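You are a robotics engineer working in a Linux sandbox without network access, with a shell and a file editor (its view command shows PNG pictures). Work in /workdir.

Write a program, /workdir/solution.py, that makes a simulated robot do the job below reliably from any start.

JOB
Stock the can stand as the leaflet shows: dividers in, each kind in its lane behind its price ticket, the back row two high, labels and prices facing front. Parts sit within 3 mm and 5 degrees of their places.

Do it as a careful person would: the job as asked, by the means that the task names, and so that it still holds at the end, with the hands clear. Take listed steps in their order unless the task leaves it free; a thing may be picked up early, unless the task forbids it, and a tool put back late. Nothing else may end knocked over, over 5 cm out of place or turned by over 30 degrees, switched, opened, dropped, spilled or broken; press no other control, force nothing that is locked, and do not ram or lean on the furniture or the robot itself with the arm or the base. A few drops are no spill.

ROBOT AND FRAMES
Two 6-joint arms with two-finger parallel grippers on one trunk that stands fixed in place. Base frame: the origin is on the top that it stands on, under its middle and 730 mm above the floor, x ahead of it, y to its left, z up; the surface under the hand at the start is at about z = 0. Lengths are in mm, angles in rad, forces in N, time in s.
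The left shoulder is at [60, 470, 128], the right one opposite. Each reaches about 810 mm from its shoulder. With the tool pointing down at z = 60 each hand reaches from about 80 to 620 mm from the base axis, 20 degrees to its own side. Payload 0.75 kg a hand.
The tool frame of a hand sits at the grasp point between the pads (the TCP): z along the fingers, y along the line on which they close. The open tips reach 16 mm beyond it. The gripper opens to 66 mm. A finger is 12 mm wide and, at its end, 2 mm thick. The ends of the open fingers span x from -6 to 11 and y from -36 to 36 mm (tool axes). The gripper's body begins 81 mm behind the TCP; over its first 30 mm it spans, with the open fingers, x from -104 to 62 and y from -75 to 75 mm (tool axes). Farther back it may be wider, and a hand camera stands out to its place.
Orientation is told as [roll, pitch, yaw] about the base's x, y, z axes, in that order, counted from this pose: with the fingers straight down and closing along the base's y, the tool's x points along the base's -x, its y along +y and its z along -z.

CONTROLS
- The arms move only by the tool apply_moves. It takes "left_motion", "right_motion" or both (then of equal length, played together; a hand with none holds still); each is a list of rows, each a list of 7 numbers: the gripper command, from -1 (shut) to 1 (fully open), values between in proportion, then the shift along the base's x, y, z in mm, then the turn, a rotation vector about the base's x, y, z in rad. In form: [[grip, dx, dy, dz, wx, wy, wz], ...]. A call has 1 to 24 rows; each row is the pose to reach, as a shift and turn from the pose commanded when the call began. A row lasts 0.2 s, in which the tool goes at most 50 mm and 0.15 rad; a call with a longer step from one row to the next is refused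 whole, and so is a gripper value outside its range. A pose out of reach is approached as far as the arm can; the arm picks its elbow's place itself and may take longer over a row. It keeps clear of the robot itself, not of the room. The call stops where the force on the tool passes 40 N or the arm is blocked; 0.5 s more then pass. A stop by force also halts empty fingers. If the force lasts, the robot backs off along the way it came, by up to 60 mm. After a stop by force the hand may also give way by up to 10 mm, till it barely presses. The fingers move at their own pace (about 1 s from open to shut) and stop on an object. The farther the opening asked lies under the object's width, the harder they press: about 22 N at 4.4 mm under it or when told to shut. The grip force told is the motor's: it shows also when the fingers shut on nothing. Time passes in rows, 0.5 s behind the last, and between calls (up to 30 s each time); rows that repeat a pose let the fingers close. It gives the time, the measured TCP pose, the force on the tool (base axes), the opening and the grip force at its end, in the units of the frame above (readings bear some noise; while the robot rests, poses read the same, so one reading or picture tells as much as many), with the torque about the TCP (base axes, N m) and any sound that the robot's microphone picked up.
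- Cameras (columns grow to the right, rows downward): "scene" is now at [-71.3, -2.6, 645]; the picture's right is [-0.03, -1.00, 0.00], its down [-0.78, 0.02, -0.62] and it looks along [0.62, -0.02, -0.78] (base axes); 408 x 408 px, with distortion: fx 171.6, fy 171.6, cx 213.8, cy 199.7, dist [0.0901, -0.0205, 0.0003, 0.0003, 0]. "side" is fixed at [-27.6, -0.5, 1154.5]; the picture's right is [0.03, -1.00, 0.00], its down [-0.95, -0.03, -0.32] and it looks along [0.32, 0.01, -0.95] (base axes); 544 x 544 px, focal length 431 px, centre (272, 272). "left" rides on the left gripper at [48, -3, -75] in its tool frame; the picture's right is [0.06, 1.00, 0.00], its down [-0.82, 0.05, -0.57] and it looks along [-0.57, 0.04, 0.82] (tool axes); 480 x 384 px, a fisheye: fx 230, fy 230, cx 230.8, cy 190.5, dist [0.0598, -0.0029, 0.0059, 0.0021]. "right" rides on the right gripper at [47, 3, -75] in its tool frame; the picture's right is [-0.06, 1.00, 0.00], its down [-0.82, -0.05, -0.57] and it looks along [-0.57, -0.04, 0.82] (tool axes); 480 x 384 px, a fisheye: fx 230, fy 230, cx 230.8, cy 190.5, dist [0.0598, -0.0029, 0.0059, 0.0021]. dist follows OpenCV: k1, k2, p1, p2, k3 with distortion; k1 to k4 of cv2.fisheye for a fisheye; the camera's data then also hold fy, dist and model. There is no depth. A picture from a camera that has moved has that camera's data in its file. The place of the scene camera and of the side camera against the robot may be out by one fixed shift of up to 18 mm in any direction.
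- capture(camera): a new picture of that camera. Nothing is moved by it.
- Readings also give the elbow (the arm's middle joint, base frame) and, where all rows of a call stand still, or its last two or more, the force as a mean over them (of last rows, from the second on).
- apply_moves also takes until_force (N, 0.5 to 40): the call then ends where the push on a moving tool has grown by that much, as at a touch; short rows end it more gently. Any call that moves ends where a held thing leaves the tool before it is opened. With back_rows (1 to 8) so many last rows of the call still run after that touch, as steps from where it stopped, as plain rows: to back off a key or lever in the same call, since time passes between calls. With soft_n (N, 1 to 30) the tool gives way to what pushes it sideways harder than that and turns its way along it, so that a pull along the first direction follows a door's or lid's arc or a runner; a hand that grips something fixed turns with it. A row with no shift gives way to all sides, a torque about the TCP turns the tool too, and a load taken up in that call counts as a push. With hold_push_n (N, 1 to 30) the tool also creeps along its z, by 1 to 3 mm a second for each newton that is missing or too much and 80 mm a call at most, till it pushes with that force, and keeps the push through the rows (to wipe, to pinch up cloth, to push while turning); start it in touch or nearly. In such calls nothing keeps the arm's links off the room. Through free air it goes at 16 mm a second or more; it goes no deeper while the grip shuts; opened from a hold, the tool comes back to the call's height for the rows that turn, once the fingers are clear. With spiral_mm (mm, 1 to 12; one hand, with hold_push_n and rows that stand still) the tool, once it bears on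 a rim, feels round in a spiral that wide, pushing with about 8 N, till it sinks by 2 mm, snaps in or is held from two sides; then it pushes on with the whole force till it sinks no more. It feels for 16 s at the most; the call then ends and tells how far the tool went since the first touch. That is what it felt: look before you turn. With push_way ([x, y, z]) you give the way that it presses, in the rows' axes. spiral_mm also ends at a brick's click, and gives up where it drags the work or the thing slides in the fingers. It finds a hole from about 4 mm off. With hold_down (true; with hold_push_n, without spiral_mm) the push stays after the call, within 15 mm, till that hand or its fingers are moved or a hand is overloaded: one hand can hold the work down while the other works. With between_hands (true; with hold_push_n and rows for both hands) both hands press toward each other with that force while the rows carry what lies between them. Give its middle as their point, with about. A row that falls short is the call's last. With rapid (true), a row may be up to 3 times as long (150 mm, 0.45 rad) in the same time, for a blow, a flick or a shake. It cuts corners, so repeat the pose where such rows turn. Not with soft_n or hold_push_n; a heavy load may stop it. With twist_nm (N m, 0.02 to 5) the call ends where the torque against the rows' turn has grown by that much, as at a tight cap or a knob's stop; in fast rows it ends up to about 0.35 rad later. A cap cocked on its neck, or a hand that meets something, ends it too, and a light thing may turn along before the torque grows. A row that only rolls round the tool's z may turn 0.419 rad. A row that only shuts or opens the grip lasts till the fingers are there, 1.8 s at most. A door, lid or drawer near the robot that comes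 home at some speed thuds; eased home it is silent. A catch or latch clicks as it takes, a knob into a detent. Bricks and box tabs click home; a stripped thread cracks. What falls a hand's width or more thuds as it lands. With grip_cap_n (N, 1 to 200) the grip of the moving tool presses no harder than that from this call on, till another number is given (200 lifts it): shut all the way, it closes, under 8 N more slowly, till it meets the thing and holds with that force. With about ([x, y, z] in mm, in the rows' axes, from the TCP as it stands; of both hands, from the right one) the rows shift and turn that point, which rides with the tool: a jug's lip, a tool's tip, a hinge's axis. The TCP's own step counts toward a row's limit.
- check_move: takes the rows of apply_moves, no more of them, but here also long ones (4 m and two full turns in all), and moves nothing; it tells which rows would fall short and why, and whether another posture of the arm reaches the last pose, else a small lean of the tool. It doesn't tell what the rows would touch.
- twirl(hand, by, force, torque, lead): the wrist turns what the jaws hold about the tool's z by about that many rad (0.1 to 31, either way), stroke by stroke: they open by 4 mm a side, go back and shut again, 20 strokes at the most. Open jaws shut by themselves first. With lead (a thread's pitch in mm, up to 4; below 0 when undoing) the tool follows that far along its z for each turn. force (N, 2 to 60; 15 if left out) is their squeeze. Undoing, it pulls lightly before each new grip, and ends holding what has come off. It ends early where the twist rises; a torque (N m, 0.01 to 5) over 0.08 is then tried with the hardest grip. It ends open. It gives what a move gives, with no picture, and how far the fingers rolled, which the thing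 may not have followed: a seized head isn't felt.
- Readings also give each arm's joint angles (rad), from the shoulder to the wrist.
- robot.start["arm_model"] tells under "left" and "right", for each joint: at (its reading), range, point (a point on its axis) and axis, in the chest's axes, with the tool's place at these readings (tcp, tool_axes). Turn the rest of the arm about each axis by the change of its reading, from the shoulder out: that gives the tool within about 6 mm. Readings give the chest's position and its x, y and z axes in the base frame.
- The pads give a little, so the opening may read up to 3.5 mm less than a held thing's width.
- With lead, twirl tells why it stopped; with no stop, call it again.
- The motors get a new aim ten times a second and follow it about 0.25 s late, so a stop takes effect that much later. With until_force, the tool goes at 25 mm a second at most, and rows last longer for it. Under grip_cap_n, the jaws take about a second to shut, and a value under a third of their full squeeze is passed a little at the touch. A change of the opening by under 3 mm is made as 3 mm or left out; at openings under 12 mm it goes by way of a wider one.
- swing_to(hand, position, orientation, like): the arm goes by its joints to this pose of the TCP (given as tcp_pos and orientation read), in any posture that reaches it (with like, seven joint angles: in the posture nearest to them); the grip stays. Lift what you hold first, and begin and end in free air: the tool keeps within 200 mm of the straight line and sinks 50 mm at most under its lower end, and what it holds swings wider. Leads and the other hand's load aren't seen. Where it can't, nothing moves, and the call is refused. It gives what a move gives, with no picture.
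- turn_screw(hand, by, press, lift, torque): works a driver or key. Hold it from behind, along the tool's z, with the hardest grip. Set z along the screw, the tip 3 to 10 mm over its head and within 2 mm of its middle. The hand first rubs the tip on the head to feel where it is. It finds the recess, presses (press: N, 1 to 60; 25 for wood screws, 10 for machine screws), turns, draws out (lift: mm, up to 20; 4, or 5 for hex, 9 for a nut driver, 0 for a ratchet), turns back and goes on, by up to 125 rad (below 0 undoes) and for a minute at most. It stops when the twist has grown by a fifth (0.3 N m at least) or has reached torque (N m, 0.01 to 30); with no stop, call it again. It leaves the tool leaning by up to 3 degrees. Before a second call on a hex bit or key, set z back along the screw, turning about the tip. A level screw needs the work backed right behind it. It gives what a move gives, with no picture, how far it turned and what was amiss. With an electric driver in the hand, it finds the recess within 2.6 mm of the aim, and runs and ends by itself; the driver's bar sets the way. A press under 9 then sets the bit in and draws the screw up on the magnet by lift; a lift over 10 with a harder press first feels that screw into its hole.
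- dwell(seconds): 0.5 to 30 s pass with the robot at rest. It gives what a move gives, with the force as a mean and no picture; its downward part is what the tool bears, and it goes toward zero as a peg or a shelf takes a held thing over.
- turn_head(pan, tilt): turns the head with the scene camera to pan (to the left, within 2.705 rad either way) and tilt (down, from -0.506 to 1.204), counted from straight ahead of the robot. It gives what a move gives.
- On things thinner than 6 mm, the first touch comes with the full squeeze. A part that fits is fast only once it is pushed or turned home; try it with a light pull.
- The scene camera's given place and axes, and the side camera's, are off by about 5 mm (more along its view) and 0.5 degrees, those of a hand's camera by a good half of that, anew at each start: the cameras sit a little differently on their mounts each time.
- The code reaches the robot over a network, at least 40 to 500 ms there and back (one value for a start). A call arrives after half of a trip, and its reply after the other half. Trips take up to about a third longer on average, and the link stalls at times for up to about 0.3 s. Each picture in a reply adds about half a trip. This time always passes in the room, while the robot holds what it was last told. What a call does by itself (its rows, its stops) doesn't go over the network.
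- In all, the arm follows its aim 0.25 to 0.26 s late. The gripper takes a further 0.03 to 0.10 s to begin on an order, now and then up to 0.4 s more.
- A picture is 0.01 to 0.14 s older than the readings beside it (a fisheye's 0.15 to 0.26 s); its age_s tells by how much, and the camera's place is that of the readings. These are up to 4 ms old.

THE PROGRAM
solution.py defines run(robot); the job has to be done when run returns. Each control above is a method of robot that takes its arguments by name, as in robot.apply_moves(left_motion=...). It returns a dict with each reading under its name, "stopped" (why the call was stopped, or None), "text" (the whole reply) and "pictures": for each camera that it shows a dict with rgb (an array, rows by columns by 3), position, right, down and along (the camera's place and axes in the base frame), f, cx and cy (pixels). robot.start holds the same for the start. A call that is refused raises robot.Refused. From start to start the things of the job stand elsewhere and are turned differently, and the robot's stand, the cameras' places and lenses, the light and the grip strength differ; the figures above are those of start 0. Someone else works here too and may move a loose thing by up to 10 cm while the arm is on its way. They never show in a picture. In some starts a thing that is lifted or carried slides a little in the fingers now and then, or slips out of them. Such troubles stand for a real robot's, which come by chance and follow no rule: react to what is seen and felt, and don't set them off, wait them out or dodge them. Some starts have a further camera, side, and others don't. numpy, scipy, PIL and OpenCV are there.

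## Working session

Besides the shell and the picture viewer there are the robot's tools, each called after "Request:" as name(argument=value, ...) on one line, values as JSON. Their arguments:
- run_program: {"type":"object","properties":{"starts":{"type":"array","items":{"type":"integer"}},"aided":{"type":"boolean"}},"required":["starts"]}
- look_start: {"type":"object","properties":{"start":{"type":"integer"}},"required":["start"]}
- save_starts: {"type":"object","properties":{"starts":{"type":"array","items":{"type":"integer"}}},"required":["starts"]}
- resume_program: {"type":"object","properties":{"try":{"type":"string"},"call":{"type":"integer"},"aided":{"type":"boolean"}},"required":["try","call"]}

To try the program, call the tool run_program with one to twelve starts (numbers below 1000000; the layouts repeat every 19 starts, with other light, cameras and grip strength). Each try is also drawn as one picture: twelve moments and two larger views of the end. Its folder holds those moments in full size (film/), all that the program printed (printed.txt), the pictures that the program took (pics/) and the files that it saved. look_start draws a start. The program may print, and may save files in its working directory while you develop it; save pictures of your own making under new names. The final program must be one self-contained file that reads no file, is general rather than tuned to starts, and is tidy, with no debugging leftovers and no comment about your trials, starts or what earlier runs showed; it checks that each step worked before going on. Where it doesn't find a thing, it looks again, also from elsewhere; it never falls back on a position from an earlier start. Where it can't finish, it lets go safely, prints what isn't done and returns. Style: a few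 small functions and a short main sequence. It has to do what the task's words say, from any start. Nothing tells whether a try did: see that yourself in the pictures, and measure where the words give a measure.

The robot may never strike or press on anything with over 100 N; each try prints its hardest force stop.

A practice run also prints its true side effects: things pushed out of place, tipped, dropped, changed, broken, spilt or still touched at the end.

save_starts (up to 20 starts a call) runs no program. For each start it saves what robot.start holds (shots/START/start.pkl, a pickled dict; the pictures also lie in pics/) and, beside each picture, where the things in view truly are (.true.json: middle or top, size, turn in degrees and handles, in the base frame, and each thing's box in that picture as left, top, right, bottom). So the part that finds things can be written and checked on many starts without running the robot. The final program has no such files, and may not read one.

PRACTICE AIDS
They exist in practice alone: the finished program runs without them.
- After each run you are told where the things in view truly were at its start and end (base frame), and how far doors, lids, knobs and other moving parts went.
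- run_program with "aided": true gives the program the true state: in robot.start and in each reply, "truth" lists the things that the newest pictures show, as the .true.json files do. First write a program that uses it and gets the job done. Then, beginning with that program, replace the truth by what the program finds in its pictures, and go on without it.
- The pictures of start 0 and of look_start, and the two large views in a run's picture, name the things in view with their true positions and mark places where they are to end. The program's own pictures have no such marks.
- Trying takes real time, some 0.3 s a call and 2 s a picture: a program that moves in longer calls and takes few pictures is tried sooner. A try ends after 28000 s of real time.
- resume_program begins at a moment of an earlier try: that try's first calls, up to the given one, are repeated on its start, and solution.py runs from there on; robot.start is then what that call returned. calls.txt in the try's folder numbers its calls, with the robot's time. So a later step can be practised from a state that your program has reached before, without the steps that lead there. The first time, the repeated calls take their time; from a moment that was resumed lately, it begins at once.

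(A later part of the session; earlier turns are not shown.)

```bash
cd /workdir && cut -c1-220 src/36_inks.py | head -30; cat src/37_labels.py | cut -c1-200; cat src/40_arm.py src/50_scene.py
```

```text
# ---------------------------------------------------------------- reading which way a can's label faces

# Each label once around the can in steps of 3 degrees, its front in the middle:
# the brightness of its three bands (brand, name, picture), then their paleness.
LABELS = {
    "red": (
        "222222222221112222222222222222222222222222224655445555556556565555555456745542222222222222222222222222222222222222222222",
        "222222222235555566777632222222222222222222354455455555555544553455555455454465322322222222233433333333333332222222211111",
        "222222222236666666666632222222222222222222322333333332222222233333333333333333222332233322234676544333333333233332211110",
        "222222222223333333333223322222222222222222224555455555445445455555455455544432222222222222222222222221111111122222222222",
        "222222222249999999999952221222222222222222355555555556656656654565565565455565422222222222223444444444444444444443333333",
        "222222222248888999999842222222222222222222222223332222222333333222222223333222222222222222224799999999999999999887654444",
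    ),
    "yellow": (
        "444443333333333333333333333333333333333333333223322222223232223322333322322233333333333333333333333333333333333333333444",
        "223343344444455555655543333333333333333333330222121221212321122132303220331133333333333333333333333222322233222223332222",
        "011233333344454444444433333333333333333333345655544555444445665544566544444444333333333333334664344324334454554554321110",
        "444333333322332222234444433333333333333333333444444444444444444444444444444433333333333333333333333333333333333333333344",
        "234578888888888888999973333333333333333333345545555555554455545544554455445543333333333333333333334334444333433333333322",
        "223566777777777777788753333333333333333333346765556776544456776555677644444543222222222222223678888888888888888876322222",
    ),
    "green": (
        "333333333333333333333333333333333333333333345677766666667666665666766566566643333333333332333333333333333333333333333333",
        "333333333333333347777654333333333333333334566556556655555665467767656766777776433333333333334443333333333333333333333333",
        "333333333333333335555433233333222333333333333333333333344444344444444443333333333344444444445885444443333333333333333333",
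        "333333333333333321111222233333333333333333345666666666666666666666766666566643333333333333334443333333333333333333333333",
        "333333333333333359999875433333333333333344666666666666666665577778767877777787433333333332345555555553333333333333333333",
        "333333333333333358888654443333333333333333444556543221111110111122223445665544333333333332335899988863333333333333333333",
BANDS = (68, 77), (46, 55), (22, 34)
BLANK_BAND = 60, 64
NEARBY = np.exp(-0.5 * (wrap(TURNS[:, None] - TURNS) / (20 * DEG)) ** 2)


def label_bands(view, T, but):
    """Brightness and paleness against the blank label, and their weights, by band and by degree around a can."""
    outward = -np.stack([np.cos(TURNS), np.sin(TURNS), 0 * TURNS], 1)
    levels, weights = [], []
    for low, high in BANDS + (BLANK_BAND,):
        points = outward * LABEL_RADIUS + np.linspace(low, high, 9)[:, None, None] * (0, 0, 1)
        sight = view.eye(T) - points[4]
        distance = np.linalg.norm(sight, axis=1)
        facing = np.maximum((sight * outward).sum(1) / distance - 0.2, 0)
        seen = view.shows(T, points[[0, -1]].reshape(-1, 3), but).reshape(2, -1).all(0)
        tones = sample(view.tones, view.pixels(T, points))
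        levels.append([tones[..., 0].mean(0), np.hypot(tones[..., 1], tones[..., 2]).mean(0)])
        weights.append(seen * facing * (150 / distance) ** 2)
    bright, vivid = np.transpose(levels, (1, 0, 2))
    levels = np.vstack([bright[:-1] - bright[-1], 1 - vivid[:-1] / (vivid[-1] + 0.05)])
    return levels, np.vstack(weights[:-1] * 2) * (weights[-1] > 0)


def label_match(views, part, T):
    """How well the pictures match the label of a can at T, for each turn about its axis."""
    ink = np.array([np.interp(TURNS, TURNS[::3], list(map(int, row)), period=2 * np.pi) for row in LABELS[part.colour]])
    turned = np.array([np.roll(ink, shift, 1) for shift in range(-180, 180)])
    both, seen, known = np.zeros(360), 0.25, 1e-6
    for view in views:
        level, weight = label_bands(view, T, part)
        if weight.any():
            level, model = (x - np.tensordot(x * weight, NEARBY, 1) / (weight @ NEARBY + 1e-9) for x in (level, turned))
            both, seen = both + (weight * level * model).sum((1, 2)), seen + (weight * (level ** 2 + 0.0004)).sum()
            known = known + (weight * (model ** 2 + 0.05)).sum((1, 2))
    return both / np.sqrt(seen * known)


def label_turn(views, part, T, expected=True):
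    """By how much a can is turned beyond the pose T; it takes more to overrule a pose that is 'expected'."""
    match = label_match(views, part, T) + (0.2 * (np.abs(TURNS) < 10 * DEG) if expected else 0.07 * np.cos(TURNS))
    label_turn.match = match.max()
    return TURNS[match.argmax()] if match.max() > 0.56 or not expected else 0.0


def right_way_up(views, part, T):
    """How strongly the pictures say that a can's top is the end that T takes for it, where its blank band is."""
    ring, busy = np.array([CAN.ring(TURNS, z)[:, 0] for z in (62, 64, 66)]), []
    for view in nearest(views, T, 5):
        sight = view.eye(T) - ring[1]
        seen = (sight * ring[1])[:, :2].sum(1) > 0.35 * LABEL_RADIUS * np.linalg.norm(sight, axis=1)
        seen &= view.shows(T, ring[1], part)
        tones = sample(view.tones, view.pixels(T, ring))
        busy += list(np.linalg.norm(tones - np.roll(tones, 20, 1), axis=2).mean(0)[seen & np.roll(seen, 20)])
    return 2 * label_match(views, part, T).max() - np.log(np.mean(busy + [0.1]))

# ---------------------------------------------------------------- the arms

JOINTS = [0, 1, 3, 4, 5, 6]
FINGERTIPS = pose((3.4, 0, 15))
OPEN, SHUT, WRIST, STRETCH = 66.0, 0.0, 200.0, 601.0
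MAST = np.linspace((0, 0, 0), (-50, 0, 500), 40)


class Trouble(Exception):
    """A step did not work."""


class Upset(Trouble):
    """Things are no longer as the step needs them, so that trying it again is of no use."""


class Arm:
    """One arm. Its readings are corrected by offsets that the pictures of the stand teach."""

    def __init__(self, robot, name, state, own):
        self.robot, self.name, self.state, self.own = robot, name, state, own
        model = robot.start["arm_model"][name]
        chest = frame(robot.start["chest position"], robot.start["chest axes"])
        self.q = self.zero = np.array(model["at"])[JOINTS]
        self.limits = np.array(model["range"])[JOINTS].T
        self.points = carry(chest, np.array(model["point"])[JOINTS])
        axes = np.array(model["axis"])[JOINTS] @ chest[:3, :3].T
        self.axes = axes / np.linalg.norm(axes, axis=1, keepdims=True)
        self.tool = chest @ frame(model["tcp"], model["tool_axes"])
        self.side = 1 if name == "left" else -1
        self.slack, self.bias, self.berth = 0.1, np.eye(4), 30.0
        self.grip, self.held, self.hold, self.parked = OPEN, None, None, False
        self.mount = inv(self.read(robot.start) @ FINGERTIPS) @ View(robot.start["pictures"][name]).pose
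        self.aim = self.q + self.trail(self.q)[0]

    def chain(self, q):
        """The TCP's pose in the base frame at these joint angles, and its Jacobian."""
        T, points, axes = np.eye(4), [], []
        for point, axis, turn in zip(self.points, self.axes, q - self.zero):
            points.append(carry(T, point))
            axes.append(T[:3, :3] @ axis)
            joint = pose(point, axis * turn)
            joint[:3, 3] -= joint[:3, :3] @ point
            T = T @ joint
        T = T @ self.tool
        return T, np.vstack([np.cross(axes, T[:3, 3] - points).T, np.transpose(axes)])

    def solve(self, T, q):
        """The joint angles near q that bring the TCP nearest to a pose in the base frame."""
        scale = np.array([1, 1, 1, 200, 200, 200])
        for _ in range(30):
            now, jacobian = self.chain(q)
            miss, jacobian = gap(now, T) * scale, jacobian * scale[:, None]
            if np.abs(miss).max() < 0.02:
                break
            step = np.linalg.solve(jacobian.T @ jacobian + 25 * np.eye(6), jacobian.T @ miss)
            q = np.clip(q + step * min(1, 0.4 / np.abs(step).max()), *self.limits)
            q[2] = max(q[2], 0.22)
        return q

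    def read(self, reply):
        turn = Rotation.from_euler("xyz", reply[self.name + "_orientation"]).as_rotvec()
        T = pose(reply[self.name + "_tcp_pos"], turn) @ DOWN
        self.q = self.solve(T, np.array(reply[self.name + "_joint angles"])[JOINTS])
        self.opening = round(reply[self.name + "_opening"], 1)
        return T

    def offsets(self, state):
        """The base's pose, the joints' offsets and the fingertips' pose on the TCP."""
        own = state[self.own]
        return flat(state[0], state[1], 0, state[2]), own[:6], FINGERTIPS @ pose(own[6:9], own[9:])

    def modelled(self, state):
        base, joints, tips = self.offsets(state)
        return base @ self.chain(self.q + joints)[0] @ tips

    @property
    def tips(self):
        """The fingertips' true pose."""
        return self.modelled(self.state) @ self.bias

    @property
    def shoulder(self):
        return carry(self.offsets(self.state)[0], self.points[1])

    def wrist(self, tips):
        """The line from the shoulder to the wrist when the fingertips are at this pose."""
        return carry(tips, (0, 0, -WRIST - FINGERTIPS[2, 3])) - self.shoulder

    def off_mast(self, tips):
        """How far the gripper's body stays from the mast of the robot's head when the fingertips are at this pose."""
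        return BODY.distance(carry(inv(tips) @ self.offsets(self.state)[0], MAST)).min()

    def joints_along(self, path):
        """The joint readings at which the fingertips are at each pose of a path, short of a straight elbow."""
        base, joints, tips = self.offsets(self.state)
        goals = [self.q]
        for T in path:
            wrist = self.wrist(T)
            T = moved(T, wrist * min(0.0, STRETCH / np.linalg.norm(wrist) - 1))
            goals.append(self.solve(inv(base) @ T @ inv(tips @ self.bias), goals[-1] + joints) - joints)
        return goals[1:]

    def trail(self, q):
        """How far each joint trails its aim because of the arm's weight, and because of friction."""
        _, upper, lower, twist, wrist, _ = -self.chain(q)[1][2] / 500
        load = bool(self.held and self.held.shape is CAN)
        shoulder = 13.4 * lower + 18.7 * wrist - (31.5 + 3.1 * load) * upper - 3
        weight = 0, shoulder, -(8.6 + 4.3 * load) * lower - 4 * wrist, 12.3 * twist, 9.8 * wrist, 0
        friction = 2.7, max(6, 12 + (16.9 + 2.4 * load) * upper - 13.9 * lower), 7.7, 3.6, 4.5, 3.5
        return np.array([weight, friction]) / 1000

    def drive(self, goals, free=True):
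        """Takes the joints through their goals; what they miss by corrects later moves, if the hand is 'free'."""
        q, lead, aims = self.q, self.aim - self.q - self.trail(self.q)[0], []
        for goal in goals:
            weight, friction = self.trail(goal)
            share = np.clip((np.abs(goal - q) - 0.0003) / (0.2 * friction), 0, 1)
            q, lead = goal, lead + share * (np.sign(goal - q) * friction - lead)
            aims.append(q + weight + lead)
        self.command(aims + aims[-1:] * 2 + [q + weight + lead * (0, 1, 0, 0, 0, 0)])
        if free:
            self.aim = self.aim + 0.6 * np.clip(self.q - q, -self.slack, self.slack)
            self.slack = max(0.008, 0.7 * self.slack)

    def command(self, aims, rest=1):
        """Plays joint aims as rows."""
        poses = [self.chain(self.aim)[0]]
        for aim in aims:
            poses += between(poses[-1], self.chain(aim)[0], 48.0)
        poses += poses[-1:] * rest
        self.aim = aims[-1]
        for first in range(0, len(poses) - 1, 24):
            self.play([gap(poses[first], T) for T in poses[first + 1:first + 25]])

    def rows(self, steps):
        return {self.name + "_motion": [[self.grip / 33 - 1, *map(float, step)] for step in steps]}

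    def play(self, steps):
        reply = self.robot.apply_moves(**self.rows(steps))
        self.read(reply)
        stopped, short = reply["stopped"] or "", "out of reach" in reply["text"]
        if stopped or short:
            self.aim, self.slack = self.q + self.trail(self.q)[0], 0.1
        if self.held and (self.opening < 1.0 or "left the tool" in stopped):
            self.lose()
        if short:
            self.berth += 10 * ("robot's body" in reply["text"])
            raise Upset(f"the {self.name} hand fell short of where it was sent")
        if stopped:
            raise Trouble(f"the {self.name} arm was {stopped}")

    def clear_of_body(self, q):
        """Whether the robot finds that the arm does not meet its own body at these joint angles."""
        step = gap(self.chain(self.aim)[0], self.chain(q + self.trail(q)[0])[0])
        return "no clear posture" not in self.robot.check_move(**self.rows([step]))["text"]

    def lose(self):
        part, self.held = self.held, None
        part.missing = True
        raise Upset(f"the {part} is not in the {self.name} hand")

    def glide(self, *goals, pace=30.0, free=True):
        """Moves the fingertips through poses along straight lines, and slows down toward the last."""
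        path = [self.tips]
        for goal in goals:
            path += between(path[-1], goal, pace)
        path.insert(-1, moved(path[-2], 0.7 * gap(path[-2], path[-1])))
        self.drive(self.joints_along(path[1:]), free)

    def dip(self, depth, free=True):
        """Lowers the hand a little with the shoulder alone, so that it does not slide on what it meets."""
        self.drive([self.q + (0, -depth / self.chain(self.q)[1][2, 1], 0, 0, 0, 0)], free)

    def fine_step(self, point, shift, turn=0.0, depth=0.0):
        """The joint step that shifts and turns a frame of the hand with the wrist, and lowers it with the shoulder."""
        base, joints, _ = self.offsets(self.state)
        tcp, jacobian = self.chain(self.q + joints)
        flow, axes = jacobian[:3].T @ base[:3, :3].T, jacobian[3:].T @ base[:3, :3].T
        flow = flow + np.cross(axes, (self.tips @ point - base @ tcp)[:3, 3])
        level, shoulder = np.vstack([flow[:, :2].T, axes[:, 2]]), -depth / flow[1, 2]
        return np.array([0, shoulder, 0, *np.linalg.solve(level[:, 3:], [*shift, turn] - shoulder * level[:, 1])])

    def nudge(self, shift, turn, point):
        self.drive([self.q + self.fine_step(point, shift, turn)])

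    def feel(self, shift, sway, depth):
        """Shifts and lowers the part in the hand, and meanwhile takes it slowly along a swaying path."""
        shares = np.minimum(1, np.arange(1, len(sway) + 1) / 9)
        steps = [self.fine_step(self.hold, share * shift + aside, depth=share * depth) for share, aside in zip(shares, sway)]
        self.drive([self.q + step for step in steps], free=False)

    def settle(self, goal, within, point=np.eye(4), height=3.5):
        """Corrects until the frame 'point' of the hand is about that near (mm) to the goal, sideways and in height."""
        far = 0
        for _ in range(7):
            miss = gap(self.tips @ point, goal)
            far += np.linalg.norm(miss[:3]) > 7
            if far > 3:
                raise Trouble(f"the {self.name} hand does not get to where it is sent")
            if np.hypot(*miss[:2]) > 4.5 or abs(miss[2]) > 10 or np.hypot(*miss[3:5]) > 1.8 * DEG:
                self.glide(goal @ inv(point), pace=12.0)
            elif abs(miss[2]) > height:
                self.dip(-0.8 * miss[2])
            elif np.hypot(*miss[:2]) > within or abs(miss[5]) > within * DEG:
                self.nudge(0.85 * miss[:2], miss[5], point)
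            else:
                return

    def set_grip(self, opening):
        if opening != self.grip:
            self.grip = opening
            self.command([self.aim], rest=2 + int(abs(opening - self.opening) / 13))

# ---------------------------------------------------------------- what is known of the scene

class Scene:
    """The robot, its calibration against the stand, and the parts as last seen."""

    def __init__(self, robot):
        self.robot, self.parts, self.holders, self.whites = robot, [], [], {}
        self.state = np.zeros(27)
        one_arm = [0.5 * DEG] * 3 + [3 * DEG, 2 * DEG, 3 * DEG] + [1.2] * 3 + [0.3 * DEG] * 3
        self.spread = np.diag(np.array([14, 14, 1.5 * DEG] + one_arm * 2) ** 2)
        self.left = Arm(robot, "left", self.state, slice(3, 15))
        self.right = Arm(robot, "right", self.state, slice(15, 27))
        self.arms = self.left, self.right

    def capture(self, camera):
        view = View(self.robot.capture(camera=camera)["pictures"][camera], self.whites.get(camera, 1.0))
        view.around = [(STAND, STAND, np.eye(4), 0.5)]
        view.around += [(part, part.shape, part.pose, 1.0) for part in self.resting()]
        for arm in self.arms:
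            if arm.held and arm.name != camera:
                view.around += [(arm, finger_shape(arm.opening), arm.tips, 2.0), (arm, BODY, arm.tips, 0.0)]
                view.around.append((arm.held, arm.held.shape, arm.tips @ arm.hold, 2.0))
        return view

    def other(self, arm):
        return self.right if arm is self.left else self.left

    def resting(self):
        return [part for part in self.parts if not part.missing and part not in (self.left.held, self.right.held)]

    def clearance(self, points, but=None):
        """How far these points stay from the table and from all that stands on it."""
        least = points[:, 2].min()
        things = [(STAND, np.eye(4)), (BOUNDS, np.eye(4))] + self.holders
        for shape, T in things + [(part.shape, part.pose) for part in self.resting() if part is not but]:
            near = ((points - carry(T, shape.middle)) ** 2).sum(1) < (shape.radius + 20) ** 2
            if near.any():
                least = min(least, shape.distance(carry(inv(T), points[near])).min())
        return least

    def look(self, arm, draws=0):
        """A picture from a hand; what it shows of the stand corrects the arm's calibration."""
        view = self.capture(arm.name)
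        view.pose = arm.modelled(self.state) @ arm.mount
        view.in_hand = [(arm, finger_shape(arm.opening), inv(arm.mount), 1.5)]
        if arm.held:
            view.in_hand.append((arm.held, arm.held.shape, inv(arm.mount) @ arm.hold, 2.0))
        self.calibrate(arm, view, draws)
        arm.bias = inv(arm.modelled(self.state)) @ view.pose @ inv(arm.mount)
        return view

    def calibrate(self, arm, view, draws):
        """One step of a Kalman filter: the stand's pose in the picture against the expected one."""
        back, steps = inv(arm.modelled(self.state)), 0.01 * np.sqrt(np.diag(self.spread))
        slope = np.stack([-six(arm.modelled(self.state + step) @ back) / step.sum() for step in np.diag(steps)], 1)
        spread = slope @ self.spread @ slope.T + doubt(0.7, 0.2, view.pose)
        view.fit = fit = locate(view, STAND, np.eye(4), spread, STAND, draws)
        view.sure = fit.amount > 40 and fit.support > 0.42 and oddness(np.eye(4), fit.pose, spread) < 60
        if view.sure:
            gain = self.spread @ slope.T
            self.state += gain @ np.linalg.solve(spread, six(fit.pose))
            self.spread -= gain @ np.linalg.solve(spread + np.linalg.inv(fit.firmness + 1e-6 * np.eye(6)), gain.T)
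            view.pose = inv(fit.pose) @ view.pose


def find_stand(scene):
    """Finds the stand in the head camera's picture, and so the robot's place in the stand's frame."""
    for pan, tilt in (0, 0.95), (0.3, 0.8), (-0.3, 0.8):
        scene.robot.turn_head(pan=pan, tilt=tilt)
        view = scene.capture("scene")
        grid = np.array([(x, y, 0, 0, 0, 0) for x in range(-120, 121, 5) for y in range(-120, 121, 5)], float)
        starts = []
        for y, yaw in itertools.product((-120, 120), np.arange(-24, 25, 4) * DEG):
            scores = edge_scores(view, STAND, flat(320, y, 0, yaw), grid, STAND, 1.0)
            starts.append((scores.max(), flat(320, y, 0, yaw) @ pose(grid[scores.argmax(), :3])))
        starts = [T for _, T in sorted(starts, key=lambda start: -start[0])[:6]]
        fits = [locate(view, STAND, T, doubt(8, (0.6, 0.6, 4)), STAND) for T in starts]
        fit = max(fits, key=lambda fit: fit.support)
        if fit.support > 0.4:
            base = inv(flat(*fit.pose[:2, 3], 0, yaw_of(fit.pose)))
            scene.state[:3] = *base[:2, 3], yaw_of(base)
            scene.head = inv(fit.pose)
            return
    raise Trouble("the stand was not found")


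def colour_cast(views):
    """The strengths of red, green and blue in which the pictures show the grey stand."""
    points = np.mgrid[25:160:12, -120:121:12, 45:46].reshape(3, -1).T
    shown = [sample(view.rgb, view.pixels(np.eye(4), points[view.shows(np.eye(4), points, STAND)])[None])[0] for view in views]
    grey = np.median(np.concatenate(shown), 0)
    return grey / grey.mean()


def calibrate_arm(scene, arm):
    """Learns the camera's mount from the fingers, and its colour cast and the joints' offsets from the stand."""
    sure, side = [], arm.side
    for x, y, z, heading, tilt in (0, 130, 190, 35, 5), (10, 150, 170, 85, 10), (-10, 70, 160, 5, 20), (-40, 150, 230, 50, 0):
        travel(scene, arm, hand_pose((x, side * y, z), -side * heading * DEG, tilt * DEG))
        if not sure:
            view = scene.capture(arm.name)
            view.pose, view.around = arm.mount, []
            fit = locate(view, finger_shape(arm.opening), np.eye(4), doubt(3.5, 0.3, arm.mount), draws=1500)
            if fit.support < 0.6:
                continue
            arm.mount = inv(fit.pose) @ arm.mount
        view = scene.look(arm, draws=6000)
        sure += [view] * int(view.sure)
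        if len(sure) == 3:
            scene.whites[arm.name] = colour_cast(sure)
            return
    raise Trouble(f"the {arm.name} hand's camera did not make out the stand")
```

```bash
cd /workdir && cat src/60_planning.py
```

```text
# ---------------------------------------------------------------- planning

class Handling:
    """How a kind of part is held, looked at and carried."""

    def __init__(self, grasps, width, opening, cruise, peek=None):
        self.grasps, self.width, self.opening, self.cruise, self.peek = grasps, width, opening, cruise, peek


def from_above(spot, headings, tilts):
    """Grasps of a standing part, each with its cost."""
    return [(hand_pose(spot, heading * DEG, tilt * DEG), tilt / 25 + max(0, abs(heading) - 60) / 60)
            for heading in headings for tilt in tilts]


def across_the_waist():
    """Grasps of a can on its side, each with its cost; the tilt counts from its top end."""
    return [(hand_pose(CAN.middle, roll * DEG, tilt * DEG) @ flat(0, 0, 6.5, flip), abs(roll) / 15)
            for roll in (-33, -24, -12, 0, 12, 24, 33) for tilt in (35, 42, 50, 58, 75, 90, 110, 130) for flip in (0, np.pi)]


HANDLING = {
    DIVIDER: Handling(from_above((9, 0, 64), [0], (20, 30, 40, 50)), width=6, opening=18, cruise=70, peek=(60, 45, 55)),
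    TICKET: Handling(from_above((0, 0, 20), (-90, 90), (0, 10, 20)), width=3, opening=20, cruise=65, peek=(15, 40, 45)),
    CAN: Handling(from_above((0, 0, 63), range(-165, 181, 15), (0, 10, 20, 28, 35)), 53, 62, 112, peek=(60, 0, 47)),
}
FALLEN_CAN = Handling(across_the_waist(), width=53, opening=63, cruise=100)
RAIL_ENDS = (0, -75, -100), (0, 75, -100)


def handling_of(part):
    return FALLEN_CAN if toppled(part.pose) else HANDLING[part.shape]


def in_stand(T):
    return -5 < T[0, 3] < WALL_BACK and abs(T[1, 3]) < OUTER


def stacked(T):
    return T[2, 3] > BACK_FLOOR + CAN_HEIGHT / 2


def wrist_angles(wrist, tips):
    """How far the wrist bends and the hand rolls at a pose, given the line from the shoulder to the wrist."""
    out = np.hypot(*wrist[:2])
    slope = np.arctan2(wrist[2], out) - np.arccos(np.linalg.norm(wrist) / (STRETCH + 5))
    forearm = np.append(np.cos(slope) * wrist[:2] / out, np.sin(slope))
    x, y, z = forearm @ tips[:3, :3]
    return np.arccos(z), abs(np.arctan2(y, -x))


def strain(arm, tips):
    """How awkward a pose is for the arm; infinite where it cannot take it."""
    wrist = arm.wrist(tips)
    stretch, out = np.linalg.norm(wrist), np.hypot(*wrist[:2])
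    roll = abs(wrap(heading_of(tips) - np.arctan2(wrist[1], wrist[0])))
    from_base = np.linalg.norm((carry(tips, RAIL_ENDS) - arm.shoulder)[:, :2], axis=1).min()
    if stretch > STRETCH - 2 or out < 105 or from_base < 85 or roll > 145 * DEG:
        return np.inf
    bend, twist = wrist_angles(wrist, tips)
    spare = arm.off_mast(tips) - arm.berth
    if not 0.25 < bend < 2.1 or twist > 2.9 or spare < 0:
        return np.inf
    cramp = max(0, 160 - out) / 30 + max(0, 125 - from_base) / 8 + max(0, 20 - spare) / 4
    cramp += max(0, lean_of(tips) / DEG - 50) / 4 + max(0, 0.45 - bend, bend - 1.95) * 10
    return (max(0, stretch - 530) / 35) ** 2 + (max(0, stretch - 570) / 8) ** 2 + cramp + roll ** 2 / 6


def grasp_costs(scene, arm, part, T):
    """The cost of each grasp of a part that rests at T; on a stack a tilted hand sees more of the lower can."""
    handling, costs = handling_of(part), []
    for grasp, _ in handling.grasps:
        tips = T @ grasp
        cost = max(strain(arm, tips), strain(arm, raised(tips, max(25, handling.cruise - T[2, 3]))))
        if cost < np.inf:
            room = scene.clearance(carry(tips, hand_points(handling.opening)), part)
            cost += np.inf if room < 1.5 else max(0, 10 - room) ** 2 / 12
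        costs.append(cost + stacked(T) * max(0, 28 - lean_of(grasp) / DEG) / 10)
    return np.array(costs)


def vacant(scene, part, places, room):
    """The places whose middle is that far from the middles of all other parts."""
    others = [other.pose @ pose(other.shape.middle) for other in scene.parts if other is not part]
    return [T for T in places
            if all(apart(P, T @ pose(part.shape.middle)) > room + 22 * (int(toppled(P)) + toppled(T)) for P in others)]


def table_places(scene, part, yaws, rest=np.eye(4)):
    """Free places for a can in front of the stand."""
    return vacant(scene, part, [flat(-75, y, 0, yaw * DEG) @ rest for y in (0, 80, -80) for yaw in yaws], 75)


def stopovers(scene, part):
    """Free places where a part can be put down for a new grip or for the other hand."""
    if toppled(part.pose):
        return table_places(scene, part, range(0, 360, 30), ON_ITS_SIDE)
    if part.shape is CAN:
        return table_places(scene, part, range(-90, 91, 30))
    return vacant(scene, part, [place for shape, _, place in layout() if shape is part.shape], 20)


def plan(scene, parts, goals):
    """The first leg of the easiest way to bring one of the parts to one of the goals: part, arm, grasp and target."""
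    grasps, own = zip(*handling_of(parts[0]).grasps)
    taking = {(part, arm): own + grasp_costs(scene, arm, part, part.pose) for part in parts for arm in scene.arms}
    giving = [(grasp_costs(scene, arm, parts[0], goal), arm, goal) for arm in scene.arms for goal in goals]
    legs = [(taking[part, arm] + costs, part, arm, goal) for part in parts for costs, arm, goal in giving]
    if not legs:
        raise Trouble(f"there is no room for the {parts[0]}")
    if min(leg[0].min() for leg in legs) > 7 or toppled(parts[0].pose):
        for stop in stopovers(scene, parts[0]):
            there = {arm: grasp_costs(scene, arm, parts[0], stop) for arm in scene.arms}
            onward = 3 + min((own + there[arm] + costs).min() for costs, arm, _ in giving)
            legs += [(costs + there[arm] + onward, part, arm, stop) for (part, arm), costs in taking.items()]
    return easiest(legs, grasps)


def easiest(legs, grasps):
    """The cheapest of the legs and grasps; the steep hand poses that a fallen can needs are put to the robot first."""
    costs = np.array([leg[0] for leg in legs])
    while costs.min() < np.inf:
        row, column = np.unravel_index(costs.argmin(), costs.shape)
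        (_, part, arm, target), grasp = legs[row], grasps[column]
        if toppled(part.pose) and not reaches(arm, part.pose @ grasp):
            costs[[leg[2] is arm for leg in legs], column] = np.inf
        elif toppled(part.pose) and not reaches(arm, target @ grasp):
            costs[row, column] = np.inf
        else:
            return part, arm, grasp, target
    raise Trouble(f"no hand can bring a {legs[0][1]} to its place")


def reaches(arm, tips):
    """Whether the arm keeps clear of the robot at a pose, with some room to spare toward its shoulder."""
    inward = -arm.wrist(tips) * (1, 1, 0)
    tips = moved(tips, 8 * inward / np.linalg.norm(inward))
    return arm.clear_of_body(arm.joints_along(unwound(arm, arm.tips, tips))[-1])


def passable(scene, arm, corners, stretch):
    """Whether the hand and its load keep clear on a way, the more so the farther from its ends."""
    points = hand_points(OPEN if arm.grip == OPEN else arm.opening)
    if arm.held:
        points = np.concatenate([points, carry(arm.hold, arm.held.shape.shell)])
    berth = min(arm.berth, arm.off_mast(corners[0]), arm.off_mast(corners[-1])) - 5
    for T in [T for A, B in itertools.pairwise(corners) for T in between(A, B, 15.0)]:
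        out = min(apart(T, corners[0]), apart(T, corners[-1]))
        low = carry(raised(T, -min(10, 0.3 * out)), points)
        if np.linalg.norm(arm.wrist(T)) > stretch or low[:, 2].min() < min(45, out) or arm.off_mast(T) < berth:
            return False
        if scene.clearance(low) < min(12, 2 + 0.15 * out):
            return False
    return True


def unwound(arm, A, B):
    """The corners from A on to B: a wide turn of the hand goes the way round that the wrist allows."""
    steep = lean_of(A) > 38 * DEG
    if abs(heading_of(B) - heading_of(A)) < (45 if steep else 90) * DEG:
        return [B]
    middle = (A + B)[:3, 3] / 2
    ahead = np.arctan2(*(middle - arm.shoulder)[1::-1])
    heading = ahead + (wrap(heading_of(A) - ahead) + wrap(heading_of(B) - ahead)) / 2
    return [hand_pose(middle, heading, 0 if steep else lean_of(A)), B]


def ways(arm, start, goal):
    """Ways between two poses, the lowest first: straight across, out and in by the stand's front, or wide of the mast."""
    for height in min(start[2, 3], goal[2, 3]) + np.arange(0, 260, 12):
        first, last = (raised(T, max(0, height - T[2, 3])) for T in (start, goal))
        yield [first] + unwound(arm, first, last)
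        for shift in lambda T: in_stand(T) * min(0, 25 - T[0, 3]), lambda T: max(0, -T[0, 3]):
            out, back = (moved(T, (shift(T), 0, 0)) for T in (first, last))
            if apart(first, out) + apart(last, back) > 40 and apart(first, last) > 100:
                yield [first, out] + unwound(arm, out, back) + [last]


def route(scene, arm, goal):
    """Moves the hand to a pose by the lowest way that is clear, and without stretching the arm if it can."""
    arm.parked, start = False, arm.tips
    needed = max(np.linalg.norm(arm.wrist(T)) for T in (start, goal))
    for stretch in max(needed + 3, STRETCH - 15), STRETCH + 8:
        for corners in ways(arm, start, goal):
            if passable(scene, arm, corners, stretch):
                corners = [T for T, before in zip(corners + [goal], [start] + corners) if not np.allclose(T, before)]
                return arm.glide(*corners or [goal])
    raise Trouble(f"the {arm.name} hand has no clear way")


def park(scene, arm):
    """Takes a hand up and back to its own side."""
    if not arm.parked:
        x, y, _ = arm.shoulder
        route(scene, arm, hand_pose((x + 190, y - arm.side * 110, 260), -arm.side * 20 * DEG, 0))
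        arm.parked = True


def travel(scene, arm, goal):
    park(scene, scene.other(arm))
    route(scene, arm, goal)
```

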